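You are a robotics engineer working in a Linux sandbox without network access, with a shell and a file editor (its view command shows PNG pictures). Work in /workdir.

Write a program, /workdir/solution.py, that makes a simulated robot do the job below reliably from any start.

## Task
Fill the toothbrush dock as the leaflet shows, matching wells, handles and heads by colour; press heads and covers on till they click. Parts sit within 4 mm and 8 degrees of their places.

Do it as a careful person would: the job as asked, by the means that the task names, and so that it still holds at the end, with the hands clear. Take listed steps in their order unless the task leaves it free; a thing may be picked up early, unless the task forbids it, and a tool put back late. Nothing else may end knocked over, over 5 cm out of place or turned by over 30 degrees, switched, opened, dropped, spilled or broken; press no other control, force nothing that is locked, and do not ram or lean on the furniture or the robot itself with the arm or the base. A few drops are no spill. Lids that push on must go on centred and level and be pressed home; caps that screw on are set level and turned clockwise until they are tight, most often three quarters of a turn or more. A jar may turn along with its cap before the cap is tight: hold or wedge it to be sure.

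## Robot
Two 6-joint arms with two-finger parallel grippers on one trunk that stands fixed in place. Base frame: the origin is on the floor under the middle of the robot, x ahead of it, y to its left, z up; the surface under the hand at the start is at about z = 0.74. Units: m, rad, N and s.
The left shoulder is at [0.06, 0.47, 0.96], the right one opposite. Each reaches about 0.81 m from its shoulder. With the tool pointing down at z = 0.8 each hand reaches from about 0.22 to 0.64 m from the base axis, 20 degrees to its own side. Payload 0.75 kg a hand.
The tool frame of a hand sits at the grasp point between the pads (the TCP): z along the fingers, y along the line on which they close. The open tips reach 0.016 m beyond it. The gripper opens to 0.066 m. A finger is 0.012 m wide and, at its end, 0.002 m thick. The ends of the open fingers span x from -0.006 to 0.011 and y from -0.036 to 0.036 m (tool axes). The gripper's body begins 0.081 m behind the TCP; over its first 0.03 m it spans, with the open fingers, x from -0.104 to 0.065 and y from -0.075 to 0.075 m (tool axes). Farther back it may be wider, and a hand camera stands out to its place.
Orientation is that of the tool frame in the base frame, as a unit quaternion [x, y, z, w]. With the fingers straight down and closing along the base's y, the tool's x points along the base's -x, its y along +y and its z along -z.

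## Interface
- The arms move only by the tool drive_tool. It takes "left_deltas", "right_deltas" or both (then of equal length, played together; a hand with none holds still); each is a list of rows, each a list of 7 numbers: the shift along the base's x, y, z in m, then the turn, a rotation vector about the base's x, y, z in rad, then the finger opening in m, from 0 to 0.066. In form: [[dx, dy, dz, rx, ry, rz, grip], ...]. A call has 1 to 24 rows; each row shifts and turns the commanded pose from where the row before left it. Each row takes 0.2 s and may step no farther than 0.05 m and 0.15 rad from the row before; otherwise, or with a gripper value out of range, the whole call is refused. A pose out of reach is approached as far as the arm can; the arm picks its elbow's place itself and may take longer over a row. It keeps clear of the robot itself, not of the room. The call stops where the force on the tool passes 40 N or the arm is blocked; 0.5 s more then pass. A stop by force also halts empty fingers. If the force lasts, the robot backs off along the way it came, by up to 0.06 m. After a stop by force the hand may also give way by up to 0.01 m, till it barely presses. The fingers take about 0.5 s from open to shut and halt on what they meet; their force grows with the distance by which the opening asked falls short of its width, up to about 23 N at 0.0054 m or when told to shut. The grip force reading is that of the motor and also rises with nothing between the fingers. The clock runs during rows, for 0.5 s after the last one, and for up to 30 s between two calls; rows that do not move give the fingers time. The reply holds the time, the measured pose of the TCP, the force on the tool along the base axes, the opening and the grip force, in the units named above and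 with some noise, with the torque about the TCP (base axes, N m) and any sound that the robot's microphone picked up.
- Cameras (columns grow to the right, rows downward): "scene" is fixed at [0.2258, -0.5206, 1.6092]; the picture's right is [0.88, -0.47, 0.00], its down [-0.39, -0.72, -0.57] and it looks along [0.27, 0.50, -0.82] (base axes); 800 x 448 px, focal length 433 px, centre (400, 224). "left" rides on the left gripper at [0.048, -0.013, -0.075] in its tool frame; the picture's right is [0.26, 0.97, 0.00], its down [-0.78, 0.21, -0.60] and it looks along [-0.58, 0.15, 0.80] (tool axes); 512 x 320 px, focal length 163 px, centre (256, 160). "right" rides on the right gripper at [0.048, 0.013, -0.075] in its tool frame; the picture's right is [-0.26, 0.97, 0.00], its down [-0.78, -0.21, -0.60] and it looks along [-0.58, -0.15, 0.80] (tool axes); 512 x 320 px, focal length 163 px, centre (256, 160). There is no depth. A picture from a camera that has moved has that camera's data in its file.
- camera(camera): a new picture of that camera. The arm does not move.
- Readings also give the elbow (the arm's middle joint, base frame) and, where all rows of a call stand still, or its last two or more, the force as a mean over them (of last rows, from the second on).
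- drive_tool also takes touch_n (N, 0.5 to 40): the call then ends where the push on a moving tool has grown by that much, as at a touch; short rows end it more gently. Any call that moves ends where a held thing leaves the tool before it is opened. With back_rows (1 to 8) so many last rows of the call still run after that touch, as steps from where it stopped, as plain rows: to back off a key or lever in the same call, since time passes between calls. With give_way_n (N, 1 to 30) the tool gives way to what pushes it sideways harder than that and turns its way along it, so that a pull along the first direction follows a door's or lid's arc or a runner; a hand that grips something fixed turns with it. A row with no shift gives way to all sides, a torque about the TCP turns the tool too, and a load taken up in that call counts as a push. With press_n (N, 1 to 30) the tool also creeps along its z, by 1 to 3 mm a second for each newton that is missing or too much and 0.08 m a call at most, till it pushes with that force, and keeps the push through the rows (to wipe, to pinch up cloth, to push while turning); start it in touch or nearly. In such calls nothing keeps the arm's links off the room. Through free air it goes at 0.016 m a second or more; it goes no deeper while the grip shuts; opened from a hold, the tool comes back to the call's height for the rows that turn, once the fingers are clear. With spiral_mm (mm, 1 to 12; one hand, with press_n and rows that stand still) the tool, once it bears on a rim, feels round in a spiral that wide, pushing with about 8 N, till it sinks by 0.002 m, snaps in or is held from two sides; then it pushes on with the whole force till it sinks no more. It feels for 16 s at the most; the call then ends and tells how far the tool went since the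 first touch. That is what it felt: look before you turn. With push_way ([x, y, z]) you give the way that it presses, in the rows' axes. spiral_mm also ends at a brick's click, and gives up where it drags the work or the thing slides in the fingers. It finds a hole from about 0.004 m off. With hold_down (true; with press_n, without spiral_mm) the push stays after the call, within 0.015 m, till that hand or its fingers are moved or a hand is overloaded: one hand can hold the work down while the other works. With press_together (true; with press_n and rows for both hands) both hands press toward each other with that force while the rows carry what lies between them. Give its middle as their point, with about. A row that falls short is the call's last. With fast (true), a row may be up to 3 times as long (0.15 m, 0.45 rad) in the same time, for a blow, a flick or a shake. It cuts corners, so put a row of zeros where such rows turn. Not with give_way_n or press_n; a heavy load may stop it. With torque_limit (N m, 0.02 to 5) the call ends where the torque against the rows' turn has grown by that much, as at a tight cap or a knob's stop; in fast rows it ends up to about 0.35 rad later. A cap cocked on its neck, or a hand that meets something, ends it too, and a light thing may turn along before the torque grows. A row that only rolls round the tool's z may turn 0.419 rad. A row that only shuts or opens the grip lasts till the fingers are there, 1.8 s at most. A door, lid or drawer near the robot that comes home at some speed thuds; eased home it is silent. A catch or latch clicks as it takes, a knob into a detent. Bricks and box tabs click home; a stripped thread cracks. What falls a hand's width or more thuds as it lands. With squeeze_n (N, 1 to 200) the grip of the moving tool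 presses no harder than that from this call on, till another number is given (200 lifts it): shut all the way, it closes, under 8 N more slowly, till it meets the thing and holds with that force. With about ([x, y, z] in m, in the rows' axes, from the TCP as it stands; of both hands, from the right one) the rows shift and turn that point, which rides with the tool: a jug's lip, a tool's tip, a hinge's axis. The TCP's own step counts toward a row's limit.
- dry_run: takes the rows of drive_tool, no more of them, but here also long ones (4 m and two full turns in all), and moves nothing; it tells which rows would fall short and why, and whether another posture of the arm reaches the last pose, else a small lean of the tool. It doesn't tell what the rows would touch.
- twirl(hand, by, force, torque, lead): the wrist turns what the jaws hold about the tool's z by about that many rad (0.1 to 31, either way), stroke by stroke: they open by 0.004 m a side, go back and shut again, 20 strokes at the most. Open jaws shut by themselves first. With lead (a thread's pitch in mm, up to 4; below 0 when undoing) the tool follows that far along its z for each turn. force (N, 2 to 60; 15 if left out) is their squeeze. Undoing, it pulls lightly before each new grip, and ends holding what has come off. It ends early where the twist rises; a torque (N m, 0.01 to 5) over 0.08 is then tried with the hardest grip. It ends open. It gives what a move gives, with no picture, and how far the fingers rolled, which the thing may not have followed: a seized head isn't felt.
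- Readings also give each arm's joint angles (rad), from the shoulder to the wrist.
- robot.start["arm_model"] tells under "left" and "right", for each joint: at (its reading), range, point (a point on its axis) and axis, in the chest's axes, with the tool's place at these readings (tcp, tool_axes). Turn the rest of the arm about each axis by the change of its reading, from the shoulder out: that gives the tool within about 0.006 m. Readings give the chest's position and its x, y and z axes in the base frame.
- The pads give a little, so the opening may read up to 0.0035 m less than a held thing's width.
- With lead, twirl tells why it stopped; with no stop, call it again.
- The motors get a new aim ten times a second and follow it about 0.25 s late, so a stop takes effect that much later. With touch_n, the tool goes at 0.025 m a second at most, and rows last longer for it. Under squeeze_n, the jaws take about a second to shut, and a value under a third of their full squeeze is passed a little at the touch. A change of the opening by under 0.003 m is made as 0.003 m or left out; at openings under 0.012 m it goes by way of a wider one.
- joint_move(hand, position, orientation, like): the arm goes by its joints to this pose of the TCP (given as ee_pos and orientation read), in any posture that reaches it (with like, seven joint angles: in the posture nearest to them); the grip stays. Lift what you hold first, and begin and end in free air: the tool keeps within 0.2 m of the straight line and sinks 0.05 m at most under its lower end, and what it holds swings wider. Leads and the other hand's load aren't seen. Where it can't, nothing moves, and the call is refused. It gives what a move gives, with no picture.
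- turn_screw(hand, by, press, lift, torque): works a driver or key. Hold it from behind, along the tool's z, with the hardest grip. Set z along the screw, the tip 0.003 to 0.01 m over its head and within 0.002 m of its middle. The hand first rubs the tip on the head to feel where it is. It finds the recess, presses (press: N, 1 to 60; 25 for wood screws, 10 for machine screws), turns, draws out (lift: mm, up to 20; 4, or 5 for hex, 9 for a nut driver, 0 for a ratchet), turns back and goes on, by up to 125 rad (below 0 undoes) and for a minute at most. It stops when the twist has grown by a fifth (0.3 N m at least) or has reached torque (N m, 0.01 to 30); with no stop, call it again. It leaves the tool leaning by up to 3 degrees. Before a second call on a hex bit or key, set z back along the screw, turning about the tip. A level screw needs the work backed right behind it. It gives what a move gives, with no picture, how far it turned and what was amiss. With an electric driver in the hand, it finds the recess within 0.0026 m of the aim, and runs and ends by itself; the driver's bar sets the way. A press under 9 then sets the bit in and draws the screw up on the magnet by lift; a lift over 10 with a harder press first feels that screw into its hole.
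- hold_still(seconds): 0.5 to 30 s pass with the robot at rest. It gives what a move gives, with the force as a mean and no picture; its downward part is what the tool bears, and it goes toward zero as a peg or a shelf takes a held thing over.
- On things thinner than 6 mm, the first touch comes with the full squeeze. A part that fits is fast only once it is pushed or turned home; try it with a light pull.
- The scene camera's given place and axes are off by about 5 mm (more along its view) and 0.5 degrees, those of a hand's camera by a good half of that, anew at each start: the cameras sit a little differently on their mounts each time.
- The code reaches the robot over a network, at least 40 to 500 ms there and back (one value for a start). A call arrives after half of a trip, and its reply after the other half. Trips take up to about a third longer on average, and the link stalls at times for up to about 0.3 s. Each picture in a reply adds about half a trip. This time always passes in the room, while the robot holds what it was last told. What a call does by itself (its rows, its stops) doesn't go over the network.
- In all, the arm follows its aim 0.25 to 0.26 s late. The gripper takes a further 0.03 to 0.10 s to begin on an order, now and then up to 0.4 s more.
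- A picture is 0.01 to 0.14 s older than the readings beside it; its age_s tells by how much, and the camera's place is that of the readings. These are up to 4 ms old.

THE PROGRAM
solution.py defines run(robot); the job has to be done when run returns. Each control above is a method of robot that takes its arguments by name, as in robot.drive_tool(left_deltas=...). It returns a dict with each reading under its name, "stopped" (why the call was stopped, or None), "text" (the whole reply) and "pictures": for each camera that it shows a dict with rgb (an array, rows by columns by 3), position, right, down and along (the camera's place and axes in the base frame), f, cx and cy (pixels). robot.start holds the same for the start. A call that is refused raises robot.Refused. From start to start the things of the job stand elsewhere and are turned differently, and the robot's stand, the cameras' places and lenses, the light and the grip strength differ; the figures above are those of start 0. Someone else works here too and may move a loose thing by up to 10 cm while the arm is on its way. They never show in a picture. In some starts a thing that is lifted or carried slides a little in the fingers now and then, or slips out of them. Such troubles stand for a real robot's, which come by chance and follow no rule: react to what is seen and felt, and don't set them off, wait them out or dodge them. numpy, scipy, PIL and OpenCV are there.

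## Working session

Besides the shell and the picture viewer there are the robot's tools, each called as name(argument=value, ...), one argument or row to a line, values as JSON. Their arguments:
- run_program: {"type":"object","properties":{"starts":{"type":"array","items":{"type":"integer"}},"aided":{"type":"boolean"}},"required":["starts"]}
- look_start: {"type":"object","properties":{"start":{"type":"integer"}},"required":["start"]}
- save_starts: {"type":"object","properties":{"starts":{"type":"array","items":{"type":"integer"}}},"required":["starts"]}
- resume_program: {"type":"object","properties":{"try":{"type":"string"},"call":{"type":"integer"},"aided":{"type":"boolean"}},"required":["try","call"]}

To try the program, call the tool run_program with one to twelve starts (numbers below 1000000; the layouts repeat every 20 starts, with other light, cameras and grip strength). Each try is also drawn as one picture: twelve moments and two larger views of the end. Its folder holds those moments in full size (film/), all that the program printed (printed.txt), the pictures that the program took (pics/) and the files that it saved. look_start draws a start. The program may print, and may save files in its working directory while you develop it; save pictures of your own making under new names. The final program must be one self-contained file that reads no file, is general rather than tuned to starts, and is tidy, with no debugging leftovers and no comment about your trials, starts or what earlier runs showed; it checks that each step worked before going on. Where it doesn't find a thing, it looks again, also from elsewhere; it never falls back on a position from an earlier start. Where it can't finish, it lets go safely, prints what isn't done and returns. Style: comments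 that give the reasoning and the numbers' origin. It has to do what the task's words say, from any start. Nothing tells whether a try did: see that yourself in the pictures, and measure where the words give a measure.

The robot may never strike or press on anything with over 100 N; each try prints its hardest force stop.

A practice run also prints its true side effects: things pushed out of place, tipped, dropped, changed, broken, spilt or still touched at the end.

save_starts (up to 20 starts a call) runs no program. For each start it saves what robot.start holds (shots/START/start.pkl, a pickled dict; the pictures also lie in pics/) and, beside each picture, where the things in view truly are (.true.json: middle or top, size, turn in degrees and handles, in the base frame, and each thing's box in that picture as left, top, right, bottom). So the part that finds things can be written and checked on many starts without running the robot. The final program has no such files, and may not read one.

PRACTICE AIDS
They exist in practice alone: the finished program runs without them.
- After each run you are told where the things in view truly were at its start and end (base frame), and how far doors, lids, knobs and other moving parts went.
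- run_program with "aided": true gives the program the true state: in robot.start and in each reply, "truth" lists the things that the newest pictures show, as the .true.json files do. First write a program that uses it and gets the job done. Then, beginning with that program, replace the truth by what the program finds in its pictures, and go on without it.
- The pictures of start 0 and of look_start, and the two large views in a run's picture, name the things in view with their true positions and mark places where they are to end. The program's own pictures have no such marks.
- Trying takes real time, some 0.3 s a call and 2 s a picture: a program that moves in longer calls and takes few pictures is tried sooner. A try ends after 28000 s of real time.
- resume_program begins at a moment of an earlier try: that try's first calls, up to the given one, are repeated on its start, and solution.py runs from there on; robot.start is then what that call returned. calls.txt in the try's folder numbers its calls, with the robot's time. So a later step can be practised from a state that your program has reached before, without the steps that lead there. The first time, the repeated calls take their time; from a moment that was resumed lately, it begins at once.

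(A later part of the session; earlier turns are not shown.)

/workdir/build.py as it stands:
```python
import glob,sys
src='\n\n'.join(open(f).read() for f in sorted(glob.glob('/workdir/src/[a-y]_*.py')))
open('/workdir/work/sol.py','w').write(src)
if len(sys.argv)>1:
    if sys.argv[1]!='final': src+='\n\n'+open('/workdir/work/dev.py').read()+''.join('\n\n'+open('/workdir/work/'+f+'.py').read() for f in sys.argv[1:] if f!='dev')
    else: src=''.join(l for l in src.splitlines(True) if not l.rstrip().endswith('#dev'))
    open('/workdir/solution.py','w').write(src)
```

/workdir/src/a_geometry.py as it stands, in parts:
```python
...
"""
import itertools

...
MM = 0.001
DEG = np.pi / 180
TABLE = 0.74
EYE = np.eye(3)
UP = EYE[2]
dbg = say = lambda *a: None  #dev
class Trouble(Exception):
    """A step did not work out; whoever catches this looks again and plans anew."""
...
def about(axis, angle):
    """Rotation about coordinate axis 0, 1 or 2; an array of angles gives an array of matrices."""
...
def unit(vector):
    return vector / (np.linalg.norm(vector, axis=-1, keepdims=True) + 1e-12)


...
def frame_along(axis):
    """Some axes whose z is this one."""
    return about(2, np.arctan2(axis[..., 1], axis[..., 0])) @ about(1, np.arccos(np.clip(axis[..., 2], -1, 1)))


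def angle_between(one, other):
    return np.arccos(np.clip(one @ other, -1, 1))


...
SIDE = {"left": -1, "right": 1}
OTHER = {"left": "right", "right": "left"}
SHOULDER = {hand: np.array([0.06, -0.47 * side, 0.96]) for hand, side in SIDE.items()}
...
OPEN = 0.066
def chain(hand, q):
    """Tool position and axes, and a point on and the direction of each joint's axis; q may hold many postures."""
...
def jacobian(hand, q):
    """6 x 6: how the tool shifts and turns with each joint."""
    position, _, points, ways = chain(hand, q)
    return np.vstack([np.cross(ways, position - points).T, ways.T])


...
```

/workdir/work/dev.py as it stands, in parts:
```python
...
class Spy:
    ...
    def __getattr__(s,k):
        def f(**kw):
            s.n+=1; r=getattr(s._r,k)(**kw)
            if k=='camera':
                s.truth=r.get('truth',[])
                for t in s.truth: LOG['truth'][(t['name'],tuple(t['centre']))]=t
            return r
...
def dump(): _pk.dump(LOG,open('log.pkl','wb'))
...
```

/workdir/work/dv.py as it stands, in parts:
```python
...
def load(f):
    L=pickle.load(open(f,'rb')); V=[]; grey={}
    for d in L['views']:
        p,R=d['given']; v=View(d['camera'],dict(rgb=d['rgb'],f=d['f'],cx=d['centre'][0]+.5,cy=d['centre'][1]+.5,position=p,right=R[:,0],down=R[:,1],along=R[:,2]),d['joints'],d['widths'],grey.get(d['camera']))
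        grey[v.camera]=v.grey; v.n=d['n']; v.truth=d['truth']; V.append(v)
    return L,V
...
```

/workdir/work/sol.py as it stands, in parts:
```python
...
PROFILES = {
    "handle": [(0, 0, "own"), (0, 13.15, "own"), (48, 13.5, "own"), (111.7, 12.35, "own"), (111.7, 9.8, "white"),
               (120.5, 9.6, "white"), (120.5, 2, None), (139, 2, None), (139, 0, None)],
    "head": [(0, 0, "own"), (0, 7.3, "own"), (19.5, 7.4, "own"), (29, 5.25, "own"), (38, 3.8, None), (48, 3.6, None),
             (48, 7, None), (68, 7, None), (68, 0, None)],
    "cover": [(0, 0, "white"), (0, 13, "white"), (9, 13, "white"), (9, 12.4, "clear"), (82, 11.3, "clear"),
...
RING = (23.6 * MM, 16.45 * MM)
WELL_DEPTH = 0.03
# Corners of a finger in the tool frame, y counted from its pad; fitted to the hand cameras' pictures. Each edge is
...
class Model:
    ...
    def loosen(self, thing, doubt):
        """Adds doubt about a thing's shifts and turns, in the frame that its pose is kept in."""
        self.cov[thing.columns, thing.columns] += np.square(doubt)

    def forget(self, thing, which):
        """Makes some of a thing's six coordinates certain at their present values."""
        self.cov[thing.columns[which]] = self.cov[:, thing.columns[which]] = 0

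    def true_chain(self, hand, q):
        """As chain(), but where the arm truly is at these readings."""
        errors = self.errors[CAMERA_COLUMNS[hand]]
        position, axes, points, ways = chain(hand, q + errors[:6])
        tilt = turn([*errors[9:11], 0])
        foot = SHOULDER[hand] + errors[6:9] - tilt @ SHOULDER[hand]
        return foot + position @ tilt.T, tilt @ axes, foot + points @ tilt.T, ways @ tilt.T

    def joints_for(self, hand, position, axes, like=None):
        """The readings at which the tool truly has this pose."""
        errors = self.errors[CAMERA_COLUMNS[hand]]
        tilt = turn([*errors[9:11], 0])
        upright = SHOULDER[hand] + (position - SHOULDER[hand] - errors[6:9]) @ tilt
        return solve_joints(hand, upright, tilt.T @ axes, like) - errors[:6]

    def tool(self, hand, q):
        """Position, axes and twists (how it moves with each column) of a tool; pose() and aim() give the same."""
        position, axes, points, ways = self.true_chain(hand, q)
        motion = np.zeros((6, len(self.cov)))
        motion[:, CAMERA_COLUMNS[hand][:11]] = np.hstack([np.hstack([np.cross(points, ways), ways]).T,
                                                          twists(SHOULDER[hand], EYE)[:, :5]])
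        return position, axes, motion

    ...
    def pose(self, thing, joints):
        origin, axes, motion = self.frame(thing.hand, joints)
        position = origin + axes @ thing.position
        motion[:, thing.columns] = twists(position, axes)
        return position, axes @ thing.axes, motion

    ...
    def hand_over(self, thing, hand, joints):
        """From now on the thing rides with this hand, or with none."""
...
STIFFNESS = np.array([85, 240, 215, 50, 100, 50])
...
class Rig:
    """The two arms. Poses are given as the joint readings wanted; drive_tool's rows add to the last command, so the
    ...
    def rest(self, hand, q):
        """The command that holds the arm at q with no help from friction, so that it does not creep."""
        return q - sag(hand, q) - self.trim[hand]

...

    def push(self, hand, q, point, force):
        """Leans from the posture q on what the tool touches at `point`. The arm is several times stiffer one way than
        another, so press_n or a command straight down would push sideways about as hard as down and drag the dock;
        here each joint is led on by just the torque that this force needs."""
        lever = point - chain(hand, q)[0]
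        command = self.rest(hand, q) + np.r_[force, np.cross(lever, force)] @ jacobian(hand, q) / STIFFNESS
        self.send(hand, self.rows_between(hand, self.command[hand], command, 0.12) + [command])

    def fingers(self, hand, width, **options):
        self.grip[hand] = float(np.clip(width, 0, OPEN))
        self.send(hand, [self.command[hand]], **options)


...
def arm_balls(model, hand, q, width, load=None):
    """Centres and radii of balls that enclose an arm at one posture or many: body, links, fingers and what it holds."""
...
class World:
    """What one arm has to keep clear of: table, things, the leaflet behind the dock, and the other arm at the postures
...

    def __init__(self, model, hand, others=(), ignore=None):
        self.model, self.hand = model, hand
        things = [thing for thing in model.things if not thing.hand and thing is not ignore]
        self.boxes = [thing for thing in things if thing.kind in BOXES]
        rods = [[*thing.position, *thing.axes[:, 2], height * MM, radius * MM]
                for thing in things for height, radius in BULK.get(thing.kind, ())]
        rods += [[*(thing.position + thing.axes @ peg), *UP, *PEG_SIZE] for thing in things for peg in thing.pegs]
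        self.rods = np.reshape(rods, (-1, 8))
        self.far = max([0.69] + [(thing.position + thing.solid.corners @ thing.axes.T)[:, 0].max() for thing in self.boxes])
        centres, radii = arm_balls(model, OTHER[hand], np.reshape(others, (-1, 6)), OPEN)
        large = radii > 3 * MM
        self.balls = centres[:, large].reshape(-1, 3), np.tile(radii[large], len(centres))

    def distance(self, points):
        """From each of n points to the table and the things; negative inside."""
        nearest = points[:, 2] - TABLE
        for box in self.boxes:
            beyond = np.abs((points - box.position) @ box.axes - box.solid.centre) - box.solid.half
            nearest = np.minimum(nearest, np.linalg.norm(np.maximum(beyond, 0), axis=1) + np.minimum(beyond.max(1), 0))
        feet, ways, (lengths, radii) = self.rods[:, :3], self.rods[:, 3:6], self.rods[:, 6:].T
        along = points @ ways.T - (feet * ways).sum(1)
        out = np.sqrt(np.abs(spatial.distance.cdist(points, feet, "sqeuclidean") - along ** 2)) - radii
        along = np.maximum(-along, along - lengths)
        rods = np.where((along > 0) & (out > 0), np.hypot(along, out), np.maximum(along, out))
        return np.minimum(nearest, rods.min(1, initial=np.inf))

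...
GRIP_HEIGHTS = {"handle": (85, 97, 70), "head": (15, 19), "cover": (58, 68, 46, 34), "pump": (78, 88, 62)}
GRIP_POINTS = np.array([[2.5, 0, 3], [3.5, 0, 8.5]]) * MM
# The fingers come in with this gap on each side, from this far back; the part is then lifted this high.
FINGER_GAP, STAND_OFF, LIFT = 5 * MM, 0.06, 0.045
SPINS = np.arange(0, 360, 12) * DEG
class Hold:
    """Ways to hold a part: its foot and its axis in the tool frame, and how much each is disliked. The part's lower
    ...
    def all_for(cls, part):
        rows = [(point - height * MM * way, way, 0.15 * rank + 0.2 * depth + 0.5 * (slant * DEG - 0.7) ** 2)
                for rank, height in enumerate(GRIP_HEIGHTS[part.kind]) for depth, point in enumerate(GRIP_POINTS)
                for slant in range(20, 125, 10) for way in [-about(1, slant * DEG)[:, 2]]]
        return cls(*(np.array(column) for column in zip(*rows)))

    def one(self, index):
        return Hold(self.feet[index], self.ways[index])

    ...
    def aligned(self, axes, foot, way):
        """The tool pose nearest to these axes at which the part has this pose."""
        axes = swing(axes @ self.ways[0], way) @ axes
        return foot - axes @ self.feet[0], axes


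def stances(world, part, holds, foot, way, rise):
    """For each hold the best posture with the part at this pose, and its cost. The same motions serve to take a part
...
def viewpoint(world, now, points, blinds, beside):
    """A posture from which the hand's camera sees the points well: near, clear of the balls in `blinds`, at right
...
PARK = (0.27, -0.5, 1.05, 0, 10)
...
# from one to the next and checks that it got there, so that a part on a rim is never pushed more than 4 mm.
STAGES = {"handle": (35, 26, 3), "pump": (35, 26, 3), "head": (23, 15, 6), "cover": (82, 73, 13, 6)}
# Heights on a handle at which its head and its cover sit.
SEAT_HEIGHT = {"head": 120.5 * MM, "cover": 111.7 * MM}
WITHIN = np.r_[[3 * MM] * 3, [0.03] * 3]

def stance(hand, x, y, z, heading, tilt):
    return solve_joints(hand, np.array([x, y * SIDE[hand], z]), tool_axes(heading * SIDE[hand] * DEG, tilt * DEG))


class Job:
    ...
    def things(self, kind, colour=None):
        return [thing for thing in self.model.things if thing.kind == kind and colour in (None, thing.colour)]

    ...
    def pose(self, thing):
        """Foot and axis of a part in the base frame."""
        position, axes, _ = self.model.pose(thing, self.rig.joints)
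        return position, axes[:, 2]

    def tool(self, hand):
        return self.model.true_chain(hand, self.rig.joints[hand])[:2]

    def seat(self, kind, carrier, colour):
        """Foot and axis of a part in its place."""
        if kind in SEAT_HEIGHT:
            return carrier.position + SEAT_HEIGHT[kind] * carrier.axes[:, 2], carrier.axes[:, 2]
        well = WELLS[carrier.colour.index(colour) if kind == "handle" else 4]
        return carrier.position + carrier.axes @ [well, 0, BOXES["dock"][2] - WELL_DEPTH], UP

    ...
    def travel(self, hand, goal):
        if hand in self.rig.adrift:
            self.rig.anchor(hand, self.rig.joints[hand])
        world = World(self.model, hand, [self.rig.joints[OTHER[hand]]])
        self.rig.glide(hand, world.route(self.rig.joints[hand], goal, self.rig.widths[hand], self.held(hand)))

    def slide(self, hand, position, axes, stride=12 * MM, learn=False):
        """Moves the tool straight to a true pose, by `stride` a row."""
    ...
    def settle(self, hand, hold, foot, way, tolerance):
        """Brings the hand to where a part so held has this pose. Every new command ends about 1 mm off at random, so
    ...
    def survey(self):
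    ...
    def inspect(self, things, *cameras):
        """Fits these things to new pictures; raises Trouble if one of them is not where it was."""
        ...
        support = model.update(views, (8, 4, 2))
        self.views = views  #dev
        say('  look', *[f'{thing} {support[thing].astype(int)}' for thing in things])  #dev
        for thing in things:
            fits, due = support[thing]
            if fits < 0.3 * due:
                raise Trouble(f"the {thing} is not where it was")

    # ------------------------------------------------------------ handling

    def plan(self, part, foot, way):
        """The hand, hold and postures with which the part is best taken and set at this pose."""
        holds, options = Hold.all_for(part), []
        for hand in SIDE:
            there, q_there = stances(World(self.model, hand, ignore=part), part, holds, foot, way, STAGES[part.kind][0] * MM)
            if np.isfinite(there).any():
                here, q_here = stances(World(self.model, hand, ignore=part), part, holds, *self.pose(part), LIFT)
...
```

View /workdir/runs/011_start14/film.png

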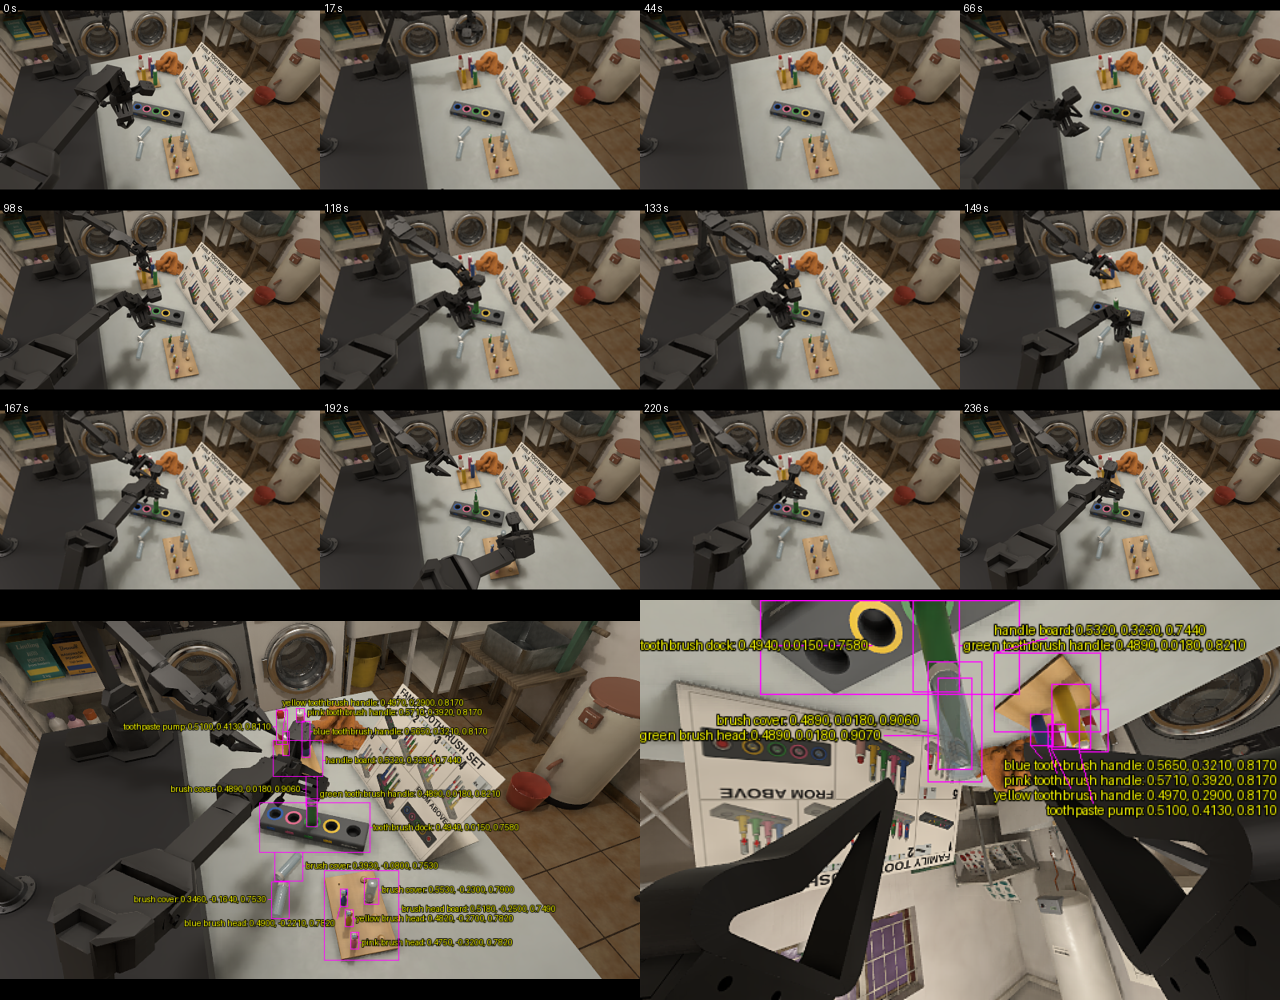

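```bash
cd /workdir
python3 - <<'E'
b=open('src/b_things.py').read()
b=b.replace("WELL_DEPTH = 0.03","WELL_DEPTH = 0.024")
open('src/b_things.py','w').write(b)
f=open('src/f_planning.py').read()
f=f.replace("GRIP_POINTS = np.array([[2.5, 0, 3], [3.5, 0, 8.5]]) * MM","GRIP_POINTS = np.array([[2.5, 0, 3], [3.5, 0, 8.5], [4, 0, 11.5]]) * MM")
f=f.replace("0.15 * rank + 0.2 * depth + 0.5","0.15 * rank + 0.3 * depth ** 3 + 0.5")
open('src/f_planning.py','w').write(f)
g=open('src/g_job.py').read()
g=g.replace('''STAGES = {"handle": (35, 26, 3), "pump": (35, 26, 3), "head": (23, 15, 6), "cover": (82, 73, 13, 6)}''','''STAGES = {"handle": (29, 19, 2), "pump": (29, 19, 2), "head": (23, 14, 10), "cover": (82, 72, 13, 5)}''')
g=g.replace('''{"head": 120.5 * MM, "cover": 111.7 * MM}''','''{"head": 120.7 * MM, "cover": 111.7 * MM}''')
i=g.index("    # ------------------------------------------------------------ handling")
g=g[:i]+'''    # ------------------------------------------------------------ planning

    def plan(self, part, start, goal, rise):
        """The best hand, hold and postures with which to take the part at one pose and set it at another."""
        holds = Hold(part.position, part.axes[:, 2]) if start is None else Hold.all_for(part)
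        best = Plan(np.inf, None, None, None, None)
        for hand in [part.hand] if start is None else SIDE:
            world = World(self.model, hand, ignore=part)
            costs, there = stances(world, part, holds, *goal, rise)
            here = [self.rig.joints[hand]]
            if start is not None and np.isfinite(costs).any():
                taking, here = stances(world, part, holds, *start, LIFT)
                costs = costs + taking + holds.cost
            index = costs.argmin()
            if costs[index] < best.cost:
                best = Plan(costs[index], hand, holds.one(index), here[index], there[index])
        return best

    def origin(self, part):
        return None if part.hand else self.pose(part)

    def plan_seat(self, part, carrier):
        return self.plan(part, self.origin(part), self.seat(part.kind, carrier, part.colour), STAGES[part.kind][0] * MM)

    def plan_stop(self, part, carrier):
        """A free place on the table to stand or lay the part, from which it can then be brought to its seat (if it has
        a carrier yet). Gives the cost of both moves, the plan of the first and the pose."""
        spots = np.mgrid[0.34:0.56:8j, -0.4:0.4:21j, TABLE:TABLE:1j].reshape(3, -1).T
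        room = World(self.model, "left", ignore=part, table=False).distance(spots + 0.01 * UP)
        near = self.pose(part)[0] if carrier is None else (self.pose(part)[0] + 2 * carrier.position) / 3
        liking = np.minimum(room, 0.1) - 0.15 * np.abs(spots[:, 1] - near[1]) - 0.15 * np.abs(spots[:, 0] - 0.42)
        options = []
        for _ in range(6):
            spot = spots[liking.argmax()]
            if room[liking.argmax()] > 0.045:
                options.append((spot, UP))
            if room[liking.argmax()] > part.length / 2 + 0.02:
                options += [(spot + part.radius * UP - part.length / 2 * way, way) for way in about(2, SPINS[::5])[..., 0]]
            liking[np.linalg.norm(spots - spot, axis=1) < 0.07] = -np.inf
        best = np.inf, None, None
        for goal in sorted(options, key=lambda goal: -goal[1][2]):
            plan = self.plan(part, self.origin(part), goal, LIFT)
            cost = plan.cost + 1 - goal[1][2]
            if carrier and cost < best[0]:
                cost += self.plan(part, goal, self.seat(part.kind, carrier, part.colour), STAGES[part.kind][0] * MM).cost
            if cost < best[0]:
                best = cost, plan, goal
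            if best[0] < EASY:
                break
        return best

    # ------------------------------------------------------------ handling

    def watch(self, hand, points, postures):
        """Puts the idle hand where it sees the points from the side and is clear of the other's postures."""
        worker = OTHER[hand]
        axes = self.model.true_chain(worker, postures[-1])[1]
        q = viewpoint(World(self.model, hand, [self.rig.joints[worker], *postures]), self.rig.joints[hand], points,
                      arm_balls(self.model, worker, postures[-1], 0.03), axes[:, 2] - axes[:, 0])
        self.travel(hand, stance(hand, *PARK) if q is None else q)

    def take(self, part, plan):
        rig, model, hand, hold = self.rig, self.model, plan.hand, plan.hold
        position, axes = model.true_chain(hand, plan.here)[:2]
        self.travel(hand, model.joints_for(hand, position - STAND_OFF * axes[:, 2], axes, plan.here))
        standing = part.axes[2, 2] > 0.95
        model.loosen(part, WITHIN * ([1, 1, 0.1, 0.1, 0.1, 0] if standing else [1, 1, 0.2, 0.5, 0.5, 2]))
        self.inspect([part], hand, OTHER[hand], "scene")
        self.check(part)  #dev
        rig.fingers(hand, 2 * (part.radius + FINGER_GAP))
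        self.slide(hand, *hold.aligned(axes, *self.pose(part)))
        self.settle(hand, hold, *self.pose(part), 1.2 * MM)
        rig.fingers(hand, 0)
        say('  width %.1f' % (rig.widths[hand] * 1e3))  #dev
        if not -5 * MM < rig.widths[hand] - 2 * part.radius < 2 * MM:
            self.back_off(hand, part)
            raise Trouble(f"the {part} is not in the fingers")
        model.hand_over(part, hand, rig.joints)
        # The pads centre the part and turn it square to them.
        part.position[1] = 0
        part.axes = frame_along(unit(part.axes[:, 2] * [1, 0, 1]))
        model.forget(part, slice(None))
        model.loosen(part, [2 * MM, 0.4 * MM, 2 * MM, 0.015, 0.05, 0.015])
        position, axes = self.tool(hand)
        self.slide(hand, position + LIFT * UP, axes, 8 * MM)

    def back_off(self, hand, part):
        rig = self.rig
        rig.push(hand, rig.joints[hand], 0 * UP)
        rig.fingers(hand, 2 * (part.radius + FINGER_GAP))
        if part.hand:
            self.model.hand_over(part, None, rig.joints)
        position, axes = self.tool(hand)
        self.slide(hand, position - STAND_OFF * axes[:, 2], axes)
        rig.fingers(hand, OPEN)

    def carry(self, part, plan, foot, way, height):
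        """Takes the part, if it is not held yet, and brings it to `height` over a pose, with the other hand looking."""
        model, hand = self.model, plan.hand
        axes = model.true_chain(hand, plan.there)[1]
        over = model.joints_for(hand, *plan.hold.aligned(axes, foot + height * UP, way), plan.there)
        self.watch(OTHER[hand], foot + np.outer(height + np.array([-0.02, 0, 0.025]), UP),
                   [*np.linspace(plan.here, over, 4), plan.there, over])
        if not part.hand:
            self.take(part, plan)
        self.travel(hand, over)

    def lower(self, part, foot, way, height):
        """Moves the held part to `height` over a pose; tells whether it got there."""
        hold = Hold(part.position, part.axes[:, 2])
        self.slide(part.hand, *hold.aligned(self.tool(part.hand)[1], foot + height * way, way), 4 * MM)
        say('  stage %.0f' % (height * 1e3), (self.pose(part)[0] - foot) * 1e3, np.array(self.rig.reply[part.hand + '_contact_force']))  #dev
        return (self.pose(part)[0] - foot) @ way < height + 3 * MM

    def press(self, part, foot, way, force):
        """Pushes along the seat's axis, from the height that the part has reached; gives the height after it."""
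        hand, hold = part.hand, Hold(part.position, part.axes[:, 2])
        height = (self.pose(part)[0] - foot) @ way
        q = self.model.joints_for(hand, *hold.aligned(self.tool(hand)[1], foot + height * way, way), self.rig.joints[hand])
        self.rig.push(hand, q, -force * way)
        say('  push', force, (self.pose(part)[0] - foot) * 1e3, np.array(self.rig.reply[hand + '_contact_force']))  #dev
        return (self.pose(part)[0] - foot) @ way

    def set_aside(self, part, plan, goal):
        """Stands or lays the part on the table."""
        say('aside', part, plan.hand, 'cost %.2f' % plan.cost, goal[0] * 1e3, goal[1])  #dev
        hand, (foot, way) = plan.hand, goal
        self.carry(part, plan, foot, way, LIFT)
        self.inspect([part], hand, OTHER[hand], "scene")
        hold = Hold(part.position, part.axes[:, 2])
        for height in (6 * MM, 0):
            self.slide(hand, *hold.aligned(self.tool(hand)[1], foot + height * UP, way), 5 * MM)
        self.rig.push(hand, self.rig.joints[hand], -4 * UP)
        self.back_off(hand, part)
        self.model.loosen(part, WITHIN)
        self.inspect([part], hand, OTHER[hand], "scene")
        self.check(part)  #dev

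    def fit(self, part, carrier, plan):
        rig, model, hand, stages = self.rig, self.model, plan.hand, np.array(STAGES[part.kind]) * MM
        say(part, hand, 't %.0f' % rig.reply['t'], 'cost %.2f' % plan.cost, 'slant %.0f' % (angle_between(-plan.hold.ways[0], UP) / DEG), plan.hold.feet[0] * 1e3, 'q', plan.there)  #dev
        self.carry(part, plan, *self.seat(part.kind, carrier, part.colour), stages[0] + 8 * MM)
        for attempt in range(4):
            for _ in range(2):
                model.loosen(carrier, WITHIN * [0.3, 0.3, 0, 0, 0, 0.1])
                self.inspect([part, carrier], hand, OTHER[hand], "scene")
                self.check(part, carrier)  #dev
                foot, way = self.seat(part.kind, carrier, part.colour)
                self.settle(hand, Hold(part.position, part.axes[:, 2]), foot + stages[0] * way, way, 0.8 * MM)
            if all(self.lower(part, foot, way, height) for height in stages[1:]):
                break
            self.lower(part, foot, way, stages[0])
            model.loosen(part, [MM, 0, MM, 0, 0.03, 0])
        else:
            raise Trouble(f"the {part} does not go in")
        clicks = rig.clicks
        for force in (5, 10, 15, 20, 25, 30) if part.kind in SEAT_HEIGHT else (4,):
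            self.press(part, foot, way, force)
            if rig.clicks > clicks:
                break
        self.back_off(hand, part)
        model.loosen(part, WITHIN)
        model.loosen(carrier, WITHIN * [0.3, 0.3, 0, 0, 0, 0.1])
        self.inspect([part, carrier], hand, OTHER[hand], "scene")
        self.check(part, carrier)  #dev
        part.carrier = carrier

    # ------------------------------------------------------------ the steps of the leaflet

    def tasks(self, kind):
        """The pairs of loose part and carrier that are still to be joined, the seat farthest from the part's side
        first, so that the hand need not reach past what it has set."""
        dock, loose = self.things("dock")[0], [part for part in self.things(kind) if not part.carrier]
        if kind in SEAT_HEIGHT:
            pairs = [(part, handle) for part in loose for handle in self.things("handle", part.colour)
                     if all(other.carrier is not handle for other in self.things(kind))]
        else:
            pairs = [(part, dock) for part in loose]

        def reach(part, carrier):
            shoulder = SHOULDER["left" if self.pose(part)[0][1] > 0 else "right"] * [1, 0.5, 1]
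            return np.linalg.norm(self.seat(kind, carrier, part.colour)[0] - shoulder)

        return sorted(pairs, key=lambda pair: -reach(*pair))

    def step(self, kind):
        """Fits one part of this kind, or brings it a move nearer to that."""
        options = []
        for _, pairs in itertools.groupby(self.tasks(kind), key=lambda pair: (pair[1], pair[0].colour)):
            plan, part, carrier = min(((self.plan_seat(*pair), *pair) for pair in pairs), key=lambda option: option[0].cost)
            options.append((plan.cost + 0.7 * len(options), plan, part, carrier, None))
            if plan.cost > EASY + 1:
                cost, first, goal = self.plan_stop(part, carrier)
                options.append((cost + 2 + 0.7 * len(options), first, part, carrier, goal))
            if min(option[0] for option in options) < EASY + 2:
                break
        cost, plan, part, carrier, goal = min(options, key=lambda option: option[0])
        if not np.isfinite(cost):
            raise Trouble(f"no {kind} can be reached")
        if goal:
            self.set_aside(part, plan, goal)
        else:
            self.fit(part, carrier, plan)

    def clear_dock(self):
        """Stands aside whatever leans over the wells."""
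        dock = self.things("dock")[0]
        for part in self.model.things:
            if part.kind in PROFILES and not part.carrier and not part.hand:
                points = (part.position + part.solid.corners @ part.axes.T - dock.position) @ dock.axes
                if (np.abs(points[:, :2]) < dock.solid.half[:2] - 5 * MM).all(1).any():
                    cost, plan, goal = self.plan_stop(part, dock if part.kind == "pump" else None)
                    if plan:
                        self.set_aside(part, plan, goal)

    def work(self):
        self.clear_dock()
        for kind in ("handle", "head", "cover", "pump"):
            while self.tasks(kind):
                self.step(kind)
        for hand in SIDE:
            self.travel(hand, stance(hand, *PARK))
'''
g=g.replace('''

def stance(''','''# A plan that costs less than this has room everywhere and needs no awkward posture.
EASY = 2.5
Plan = collections.namedtuple("Plan", "cost hand hold here there")


def stance(''').replace("]\n\n# A plan","]\n# A plan")
open('src/g_job.py','w').write(g)
a=open('src/a_geometry.py').read()
a=a.replace('import itertools','import collections\nimport itertools')
open('src/a_geometry.py','w').write(a)
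f=open('src/f_planning.py').read()
f=f.replace("others=(), ignore=None):\n        self.model, self.hand = model, hand","others=(), ignore=None, table=True):\n        self.model, self.hand, self.floor = model, hand, TABLE if table else -np.inf")
f=f.replace("nearest = points[:, 2] - TABLE","nearest = points[:, 2] - self.floor")
open('src/f_planning.py','w').write(f)
e=open('src/e_motion.py').read()
e=e.replace("def push(self, hand, q, point, force):","def push(self, hand, q, force):").replace("on what the tool touches at `point`.","on what the tool touches.")
e=e.replace('''        lever = point - chain(hand, q)[0]
        command = self.rest(hand, q) + np.r_[force, np.cross(lever, force)] @ jacobian(hand, q) / STIFFNESS''','''        command = self.rest(hand, q) + force @ jacobian(hand, q)[:3] / STIFFNESS''')
open('src/e_motion.py','w').write(e)
d=open('work/dev.py').read()
d=d.replace("""            if k=='camera':""","""            if k!='camera':
                odd=[l for l in r['text'].split('\\n') if not l.startswith(('t:','left_','right_','chest','left joints','right joints','truth'))]
                if odd: say('  !!',s.n,' | '.join(odd)[:200])
                new=set(r)-s.keys; s.keys|=new
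                if new: dbg('keys',new)
            if k=='camera':""").replace("s.n=0;","s.n=0; s.keys=set();")
open('work/dev.py','w').write(d)
E
cat > work/p_all.py <<'E'
def run(robot):
    job=Job(Spy(robot))
    try:
        job.survey(); say(len(job.model.things),'things', job.rig.reply['t'])
        job.work()
    except Exception:
        import traceback; dbg(traceback.format_exc()); print(traceback.format_exc()[-200:])
    dump()
say=dbg
E
python3 build.py p_all; cd work; cat > t22.py <<'E'
# dry planning of the whole job on a saved model
from dv import *
import sol
def dry(m):
    for t in m.things: t.pegs=[]; t.carrier=None
    job=Job.__new__(Job); job.model=m
    class R: joints={h:stance(h,*PARK) for h in SIDE}
    job.rig=R; out=[]
    def fit(part,carrier,plan):
        part.position,w=job.seat(part.kind,carrier,part.colour); part.axes=EYE; part.carrier=carrier
        out.append('%s%s%s %.1f/%.0f'%(part.kind[:2],(part.colour or ' ')[0],plan.hand[0].upper(),plan.cost,angle_between(-plan.hold.ways[0],UP)/DEG))
    def aside(part,plan,goal):
        part.position,part.axes=goal[0],frame_along(goal[1]); out.append('[%s %s %.1f %s]'%(part.kind,plan.hand[0].upper(),plan.cost,'up' if goal[1][2]>.5 else 'lie'))
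        if len(out)>30: raise Trouble('loop')
    job.fit,job.set_aside,job.travel=fit,aside,lambda *a:None; t0=time.time()
    try: job.work()
    except Trouble as e: out.append('TROUBLE '+str(e))
    print(*out,'%.0fs'%(time.time()-t0),sep=', ')
if __name__=='__main__':
    for i in sys.argv[1:]: dry(pickle.load(open('m%s.pkl'%i,'rb')))
E
export OMP_NUM_THREADS=1; (python3 t22.py 0 1 2 3 > o1.txt 2>&1 & python3 t22.py 4 6 7 > o2.txt 2>&1; wait); cat o1.txt o2.txt
```

```text
[pump L 0.5 up], hayL 0.5/70, hagL 0.1/30, hapL 0.1/20, habL 0.1/20, heyR 0.6/50, hegR 3.2/60, hepR 0.6/50, hebR 0.6/30, co R 1.1/90, co R 1.0/90, co R 1.2/90, co R 1.3/90, pu R 1.8/80, 12s
hayL 0.2/40, hagL 0.0/30, hapL 0.1/20, habL 0.1/20, [head R 1.6 up], [head R 0.5 up], heyR 1.7/60, hepL 0.5/20, [head R 0.5 up], hegL 0.7/30, hebL 0.5/20, co L 5.3/50, co R 3.5/70, [cover R 1.5 up], co L 0.1/30, TROUBLE no cover can be reached, 148s
habL 0.1/20, hapL 0.1/20, hagL 0.1/20, hayL 0.1/20, [head R 0.8 up], hebL 0.5/30, [head R 0.7 up], hepL 0.5/30, hegR 1.9/60, heyR 0.7/50, co R 1.0/90, [cover R 2.1 up], co L 0.0/30, [cover R 1.1 up], co L 0.0/30, co R 3.1/80, pu L 0.1/60, 25s
habL 0.6/30, hapL 0.1/30, hagL 0.0/30, hayL 0.1/20, [head R 0.6 up], hebL 0.8/40, hepR 1.3/60, hegR 0.6/60, heyR 0.6/30, [cover R 0.1 up], co L 0.4/50, co R 0.8/50, co R 1.4/80, [cover R 4.9 lie], co L 2.3/50, pu L 0.8/80, 70s
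hapL 0.6/70, hagL 0.2/30, hayL 0.1/20, TROUBLE no handle can be reached, 74s
habL 1.2/40, hapL 0.2/30, hagL 0.1/20, hayL 0.1/20, hebR 0.7/60, hepR 0.6/50, heyR 0.9/60, hegR 0.8/50, co R 1.1/90, co R 1.3/90, co R 1.8/90, co R 1.8/90, pu L 1.7/90, 9s
hayL 0.9/80, hagL 0.3/40, hapL 0.1/30, habL 0.0/30, [head R 0.6 up], hebL 0.6/30, [head R 0.6 up], hepL 1.0/40, hegR 0.8/60, heyR 0.6/40, co R 2.2/70, co R 1.7/80, co R 1.1/100, [cover R 1.5 up], co L 0.0/30, [pump L 0.6 up], pu R 0.0/30, 86s
```

run_program(
  starts=[0,7,14,2],
  aided=true,
)

```text
start 0: the program ran to its end; ended at 193 s after 99 calls; force stops 0; side effects: none; picture: runs/012_start0/film.png
truly, at the start (base frame, m): toothbrush dock middle [0.539, 0.015, 0.758], turned -27.0 degrees; blue toothbrush handle middle [0.549, 0.307, 0.817], turned -89.0 degrees; pink toothbrush handle middle [0.548, 0.379, 0.817], turned -89.0 degrees; green toothbrush handle middle [0.55, 0.235, 0.817], turned -89.0 degrees; yellow toothbrush handle middle [0.484, 0.27, 0.817], turned -89.0 degrees; toothpaste pump middle [0.507, 0.124, 0.774], turned 88.0 degrees; blue brush head middle [0.488, -0.24, 0.782], turned -90.0 degrees; brush cover middle [0.428, -0.368, 0.753], turned 179.0 degrees; pink brush head middle [0.488, -0.34, 0.782], turned -90.0 degrees; brush cover middle [0.496, -0.149, 0.758], turned 162.0 degrees; green brush head middle [0.487, -0.19, 0.782], turned -90.0 degrees; brush cover middle [0.521, -0.231, 0.761], turned -171.0 degrees; yellow brush head middle [0.488, -0.29, 0.782], turned -90.0 degrees; brush cover middle [0.433, -0.141, 0.753], turned 20.0 degrees; handle board middle [0.516, 0.306, 0.744], turned -89.0 degrees; brush head board middle [0.52, -0.265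, 0.749], turned -90.0 degrees
truly, at the end (base frame, m): toothbrush dock middle [0.539, 0.015, 0.758], turned -27.0 degrees; blue toothbrush handle middle [0.549, 0.307, 0.817], turned -89.0 degrees; pink toothbrush handle middle [0.548, 0.379, 0.817], turned -89.0 degrees; green toothbrush handle middle [0.55, 0.235, 0.817], turned -89.0 degrees; yellow toothbrush handle middle [0.583, -0.007, 0.821], turned -119.0 degrees; toothpaste pump middle [0.349, 0.201, 0.803], turned 107.0 degrees; blue brush head middle [0.488, -0.24, 0.782], turned -90.0 degrees; brush cover middle [0.428, -0.368, 0.753], turned 179.0 degrees; pink brush head middle [0.488, -0.34, 0.782], turned -90.0 degrees; brush cover middle [0.496, -0.149, 0.758], turned 162.0 degrees; green brush head middle [0.487, -0.19, 0.782], turned -90.0 degrees; brush cover middle [0.521, -0.231, 0.761], turned -171.0 degrees; yellow brush head middle [0.488, -0.29, 0.782], turned -90.0 degrees; brush cover middle [0.433, -0.141, 0.753], turned 20.0 degrees; toothbrush dock leaflet middle [0.809, -0.058, 0.873], turned -92.0 degrees; handle board middle [0.516, 0.306, 0.744], turned -89.0 degrees
^^^^^^^^^^^^^^^^^^^^^^^^^^^^^^^^^^^^^^^^^^^
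  File "solution.py", line 1178, in route
    raise Trouble(f"the {self.hand} hand finds no free way")
<run_path>.Trouble: the right hand finds no free way

start 7: the program ran to its end; ended at 543 s after 309 calls; force stops 0; side effects: none; picture: runs/012_start7/film.png
truly, at the start (base frame, m): toothbrush dock middle [0.518, 0.088, 0.758], turned 126.0 degrees; blue toothbrush handle middle [0.55, 0.359, 0.817], turned -96.0 degrees; pink toothbrush handle middle [0.557, 0.431, 0.817], turned -96.0 degrees; green toothbrush handle middle [0.543, 0.288, 0.817], turned -96.0 degrees; yellow toothbrush handle middle [0.481, 0.33, 0.817], turned -96.0 degrees; toothpaste pump middle [0.376, 0.435, 0.757], turned -94.0 degrees; blue brush head middle [0.491, -0.194, 0.782], turned -85.0 degrees; brush cover middle [0.57, -0.268, 0.761], turned 61.0 degrees; pink brush head middle [0.499, -0.294, 0.782], turned -85.0 degrees; brush cover middle [0.384, -0.36, 0.753], turned -135.0 degrees; green brush head middle [0.487, -0.144, 0.782], turned -85.0 degrees; brush cover middle [0.513, -0.363, 0.753], turned -34.0 degrees; yellow brush head middle [0.495, -0.244, 0.782], turned -85.0 degrees; brush cover middle [0.591, -0.4, 0.753], turned 116.0 degrees; brush head board middle [0.525, -0.216, 0.749], turned -85.0 degrees; handle board middle [0.517, 0.363, 0.744], turned -96.0 degrees
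truly, at the end (base frame, m): toothbrush dock middle [0.518, 0.088, 0.758], turned 126.0 degrees; blue toothbrush handle middle [0.587, -0.005, 0.821], turned -64.0 degrees; pink toothbrush handle middle [0.554, 0.041, 0.821], turned -146.0 degrees; green toothbrush handle middle [0.52, 0.085, 0.821], turned -116.0 degrees; yellow toothbrush handle middle [0.488, 0.129, 0.821], turned -116.0 degrees; toothpaste pump middle [0.376, 0.435, 0.757], turned -94.0 degrees; blue brush head middle [0.587, -0.005, 0.907], turned -82.0 degrees; pink brush head middle [0.554, 0.041, 0.907], turned -39.0 degrees; brush cover middle [0.384, -0.36, 0.753], turned -135.0 degrees; green brush head middle [0.487, -0.144, 0.782], turned -85.0 degrees; brush cover middle [0.513, -0.363, 0.753], turned -34.0 degrees; yellow brush head middle [0.488, 0.129, 0.907], turned -40.0 degrees; brush cover middle [0.591, -0.4, 0.753], turned 116.0 degrees; brush head board middle [0.525, -0.216, 0.749], turned -85.0 degrees; handle board middle [0.517, 0.363, 0.744], turned -96.0 degrees; toothbrush dock leaflet middle [0.791, 0.008, 0.873], turned -85.0 degrees
^^^^^^^^^^^^^^^^^^^^^^^^^^^^^^^
  File "solution.py", line 1337, in settle
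    raise Trouble(f"the {hand} hand does not get to its place")
<run_path>.Trouble: the right hand does not get to its place

start 14: the program ran to its end; ended at 283 s after 177 calls; force stops 0; side effects: none; picture: runs/012_start14/film.png
truly, at the start (base frame, m): toothbrush dock middle [0.494, 0.015, 0.758], turned -35.0 degrees; blue toothbrush handle middle [0.565, 0.321, 0.817], turned -94.0 degrees; pink toothbrush handle middle [0.571, 0.392, 0.817], turned -94.0 degrees; green toothbrush handle middle [0.56, 0.249, 0.817], turned -94.0 degrees; yellow toothbrush handle middle [0.497, 0.29, 0.817], turned -94.0 degrees; toothpaste pump middle [0.51, 0.413, 0.811], turned 113.0 degrees; blue brush head middle [0.491, -0.219, 0.782], turned -99.0 degrees; brush cover middle [0.562, -0.18, 0.79], turned -99.0 degrees; pink brush head middle [0.475, -0.318, 0.782], turned -99.0 degrees; brush cover middle [0.554, -0.23, 0.79], turned -99.0 degrees; green brush head middle [0.499, -0.17, 0.782], turned -99.0 degrees; brush cover middle [0.346, -0.164, 0.753], turned 153.0 degrees; yellow brush head middle [0.483, -0.269, 0.782], turned -99.0 degrees; brush cover middle [0.393, -0.08, 0.753], turned 124.0 degrees; brush head board middle [0.519, -0.249, 0.749], turned -99.0 degrees
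truly, at the end (base frame, m): toothbrush dock middle [0.494, 0.015, 0.758], turned -35.0 degrees; blue toothbrush handle middle [0.398, 0.081, 0.821], turned -126.0 degrees; pink toothbrush handle middle [0.444, 0.049, 0.821], turned -145.0 degrees; green toothbrush handle middle [0.488, 0.018, 0.821], turned -137.0 degrees; yellow toothbrush handle middle [0.535, -0.012, 0.821], turned 147.0 degrees; toothpaste pump middle [0.51, 0.413, 0.811], turned 113.0 degrees; blue brush head middle [0.49, -0.22, 0.782], turned -99.0 degrees; brush cover middle [0.562, -0.181, 0.79], turned -99.0 degrees; pink brush head middle [0.474, -0.318, 0.782], turned -100.0 degrees; brush cover middle [0.554, -0.23, 0.79], turned -99.0 degrees; green brush head middle [0.499, -0.17, 0.782], turned -99.0 degrees; brush cover middle [0.346, -0.164, 0.753], turned 153.0 degrees; yellow brush head middle [0.502, -0.33, 0.754], turned -37.0 degrees; brush cover middle [0.393, -0.08, 0.753], turned 124.0 degrees; brush head board middle [0.518, -0.249, 0.749], turned -99.0 degrees; toothbrush dock leaflet middle [0.804, 0.031, 0.873], turned -86.0 degrees
hand} arm was stopped: {self.reply['stopped']}")
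<run_path>.Trouble: the right arm was stopped: stopped in row 7 (right hand): the held thing left the tool; the commanded pose is now the measured one

start 2: the program ran to its end; ended at 308 s after 161 calls; force stops 0; side effects: none; picture: runs/012_start2/film.png
truly, at the start (base frame, m): toothbrush dock middle [0.491, 0.146, 0.758], turned -169.0 degrees; blue toothbrush handle middle [0.555, 0.37, 0.817], turned -93.0 degrees; pink toothbrush handle middle [0.559, 0.442, 0.817], turned -93.0 degrees; green toothbrush handle middle [0.552, 0.298, 0.817], turned -93.0 degrees; yellow toothbrush handle middle [0.488, 0.337, 0.817], turned -93.0 degrees; toothpaste pump middle [0.49, 0.428, 0.811], turned -116.0 degrees; blue brush head middle [0.5, -0.182, 0.782], turned -84.0 degrees; brush cover middle [0.43, -0.161, 0.753], turned -145.0 degrees; pink brush head middle [0.511, -0.281, 0.782], turned -84.0 degrees; brush cover middle [0.47, -0.346, 0.753], turned 96.0 degrees; green brush head middle [0.495, -0.132, 0.782], turned -84.0 degrees; brush cover middle [0.531, -0.38, 0.753], turned 49.0 degrees; yellow brush head middle [0.506, -0.232, 0.782], turned -84.0 degrees; brush cover middle [0.428, -0.238, 0.753], turned -167.0 degrees; brush head board middle [0.535, -0.203, 0.749], turned -84.0 degrees; handle board middle [0.522, 0.372, 0.744], turned -93.0 degrees
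truly, at the end (base frame, m): toothbrush dock middle [0.491, 0.146, 0.758], turned -169.0 degrees; blue toothbrush handle middle [0.605, 0.169, 0.821], turned -122.0 degrees; pink toothbrush handle middle [0.55, 0.158, 0.821], turned -163.0 degrees; green toothbrush handle middle [0.495, 0.148, 0.821], turned -117.0 degrees; yellow toothbrush handle middle [0.442, 0.138, 0.821], turned -114.0 degrees; toothpaste pump middle [0.49, 0.428, 0.811], turned -116.0 degrees; blue brush head middle [0.5, -0.182, 0.782], turned -84.0 degrees; brush cover middle [0.43, -0.161, 0.753], turned -145.0 degrees; pink brush head middle [0.511, -0.281, 0.782], turned -84.0 degrees; brush cover middle [0.47, -0.346, 0.753], turned 96.0 degrees; green brush head middle [0.495, -0.132, 0.782], turned -84.0 degrees; brush cover middle [0.531, -0.38, 0.753], turned 49.0 degrees; yellow brush head middle [0.506, -0.232, 0.782], turned -84.0 degrees; brush cover middle [0.428, -0.238, 0.753], turned -167.0 degrees; handle board middle [0.522, 0.372, 0.744], turned -93.0 degrees; brush head board middle [0.535, -0.203, 0.749], turned -84.0 degrees
           ~~~~~~~~~~~~^^
Refused: row 23 steps farther than a row can; nothing moved
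```

```bash
cd /workdir/runs && grep -h '!!' 012*/debug.txt | cut -c1-220; grep -h keys 012_start7/debug.txt | cut -c1-700; awk '/^blue head right/,0' 012_start7/debug.txt | grep -v "vs truth" | cut -c1-110 | head -120 | awk '{printf "%s;", $0} /^[a-z]/{print ""}' | sed 's/  */ /g' | cut -c1-1200
```

```text
  !! 39 right hand out of reach, approached as far as the arm can: row 4 (row 4: the arm would meet the robot's body; short by 0.011 m and 0.017 rad)
  !! 68 right hand out of reach, approached as far as the arm can: row 14 (row 14: joint 6 at its end (1 is at the shoulder); short by 0.018 m and 0.087 rad)
  !! 177 heard: thud | stopped in row 7 (right hand): the held thing left the tool; the commanded pose is now the measured one
  !! 199 heard: snap
  !! 238 heard: snap
  !! 275 heard: snap
  !! 287 right hand out of reach, approached as far as the arm can: row 6 (row 6: the arm can't take that pose from this posture; short by 0.023 m and 0.07 rad)
  !! 292 right hand out of reach, approached as far as the arm can: row 1 (row 1: the arm can't take that pose from this posture; short by 0.022 m and 0.07 rad)
keys {'right_ee_pos', 'left_contact_force', 'chest position', 'left_width', 'chest axes', 'left_orientation', 't', 'pictures', 'text', 'left_elbow', 'left_finger_force', 'right_joint angles', 'right_elbow', 'truth', 'right_orientation', 'right_width', 'left_ee_pos', 'right_finger_force', 'right_ft_torque', 'left_ft_torque', 'left_joint angles', 'stopped', 'right_contact_force'}
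keys {"left joints allow a turn about the tool's z of"}
keys {"right joints allow a turn about the tool's z of"}
keys {'right_mean force', 'left_mean force'}
keys {'heard'}
keys {'right hand out of reach, approached as far as the arm can'}
blue head right t 300 cost 0.69 slant 60 [19. 0. 12.5] q [ 0.8 0.9 1.1 -1.1 0.5 1.4];
 look blue head [64 78]; settle [ 0.8 0.3 -0.7]; width 13.4; look blue head [60 82] blue handle [60 83]; settle [ 0.4 -0.1 7.9]; settle [-0.9 -0.5 -0.9]; settle [-0.1 -0.6 -0.3]; look blue head [55 86] blue handle [58 82]; settle [ 0.4 -0.4 -0.3]; stage 14 [ 0.9 0.4 13.3] [ 2. 3.2 -0.9]; stage 10 [ 1.1 0.7 11.3] [ 1.4 2.5 -0.3]; push 5 [ 0.3 0.8 10.4] [2.3 2.6 1.5]; push 10 [-1.4 -1.5 5.6] [0.9 1. 6.7]; !! 199 heard: snap;keys {'heard'};
 push 15 [-1.6 -2.2 0.4] [ 0.6 -0.7 11.9]; push 20 [-0.6 -1.7 -0.1] [-3.8 -3.8 18.8]; push 25 [-0.4 -1.4 -0.3] [ 0.4 1.4 22.6]; push 30 [-1. -2. -1.8] [ 2.2 1. 27.1]; look blue head [ 98 124] blue handle [ 76 101];pink head right t 354 cost 0.66 slant 50 [18.1 0. 20.7] q [ 0.8 0.9 1. -0.3 0.5 0.3];
 look pink head [73 88]; settle [ 0.1 0.5 -0.9]; width 14.0; look pink head [ 86 123] pink handle [59 84]; settle [ 0.6 -0.1 9.8]; settle [-0.3 -1.8 1.1]; settle [-1.1 1.4 -0.6]; settle [ 0.1 -0. 0.1]; look pink head [ 92 127] pink handle [64 88]; settle [ 1. 0.4 -0. ]; settle [-1.2 0.2 0.2]; settle [ 0.1 0.1 -0.9]; stage 14 [-0.5 -0.4 11.5] [-2.2 -3.4 -1.6]; stage 10 [ 0.9 0.7 10.9] [-2.2 -3. 1.1]; push 5 [-0.2 0.7 9.3] [1.9 0.4 3.6]; push 10 [-0.7 -0.4 5.5] [2.2 1.3 6.5]; push 15 [-0.8 -0.8 3.7] [ 2.5 1.3 13.2]; !! 238 heard: snap; push 20 [-1.3 -1.2 -0.2] [ 0.5 -0.4 19.2]; push 25 [-0.8 -1.1 -0.3] [ 0.5 1. 24.7]; push 30 [-0.7 -0.8 -0.6] [-1. -0.7 27.8]; look pink head [ 86 124] pink handle [ 78 108];yellow head right t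 414 cost 0.95 slant 60 [19. 0. 12.5] q [ 0.9 1. 0.9 0.8 0.4 -0.9];
 look yellow head [74 86]; settle [ 1.1 -0.3 -0.1]; width 12.9; look yellow head [ 84 128] yellow handle [29 77]; settle [ 1. -1.1 10.5]; settle [-2.2 -0.2 -1.3]; settle [ 0.7 -0.5 -1.4]; look yellow head [ 69 131] yellow handle [35 86]; settle [ 1.3 0.4 -1.3]; settle [-2.8 0.4 -3.1]; settle [1.6 0.5 2.8]; settle [-1.3 0.1 -2. ]; settle [-0.2 -0.2 -2.3]; settle [-0.8 0.4 1.2]; stage 14 [ 0.2 -0.6 15.7] [-4. -4.6 0.4]; stage 10 [ 0.7 0. 12.7] [ 2.5 2.5 -0.3]; push 5 [-0.1 -0.9 10.8] [0.4 0.2 2.4]; push 10 [-0.9 -1.5 6.2] [2.2 2.4 6.8]; !! 275 heard: snap; push 15 [-0.9 -1.5 1.3] [ 0.3 -0.4 9.7]; push 20 [-0.9 -0.9 0.5] [-3.6 -3.7 18.7]; push 25 [-0.8 -0.7 0.4] [ 3.2 3.3 22.6]; push 30 [-1.3 -1.2 -0.8] [-1.9 -3.1 27.2]; look yellow head [ 58 122] yellow handle [ 56 107];green head right t 476 cost 0.74 slant 60 [19. 0. 12.5] q [ 1. 0.9 0.9 -0.9 0.5 1.1];
 !! 287 right hand out of reach, approached as far as the arm can: row 6 (row 6: the arm can't take that pose;keys {'right hand out of reach, approached as far as the arm can'};
 look green head [32 32]; !! 292 right hand out of reach, approached as far as the arm can: row 1 (row 1: the arm can't take that pose; settle [ 8.5 104.1 97.8]; settle [ 9.8 104.6 97.6]; settle [ 11.9 104. 99.4]; settle [ 9.9 104.2 97.7]; settle [ 10.6 102.8 97.5]; settle [ 10.9 100.7 96. ]; settle [10.8 99.7 94.8]; settle [ 10.6 100. 94.4];Traceback (most recent call last):; File "solution.py", line 1658, in run; job.work(); ~~~~~~~~^^; File "solution.py", line 1606, in work; self.step(kind); ~~~~~~~~~^^^^^^; File "solution.py", line 1589, in step; self.fit(part, carrier, plan); ~~~~~~~~^^^^^^^^^^^^^^^^^^^^^; File "solution.py", line 1528, in fit; self.carry(part, plan, *self.seat(part.kind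, carrier, part.colour), stages[0] + 8 * MM); ~~~~~~~~~~^^^^^^^^^^^^^^^^^^^^^^^^^^^^^^^^^^^^^^^^^^^^^^^^^^^^^^^^^^^^^^^^^^^^^^^^^^^^^; File "solution.py", line 1491, in carry; self.take(part, plan); ~~~~~~~~~^^^^^^^^^^^^; File "solution.py", line 1458, in take; self.settle(hand, hold, *self.pose(part), 1.2 * MM); ~~~~~~~~~~~^^^^^^^^^^^^^^^^^^^^^^^^^^^^^^^^^^^^^^^^; File "solution.py", line 1337, in settle; raise Trouble(f"the {hand} hand does not get to its place");<run_path>.Trouble: the right
```

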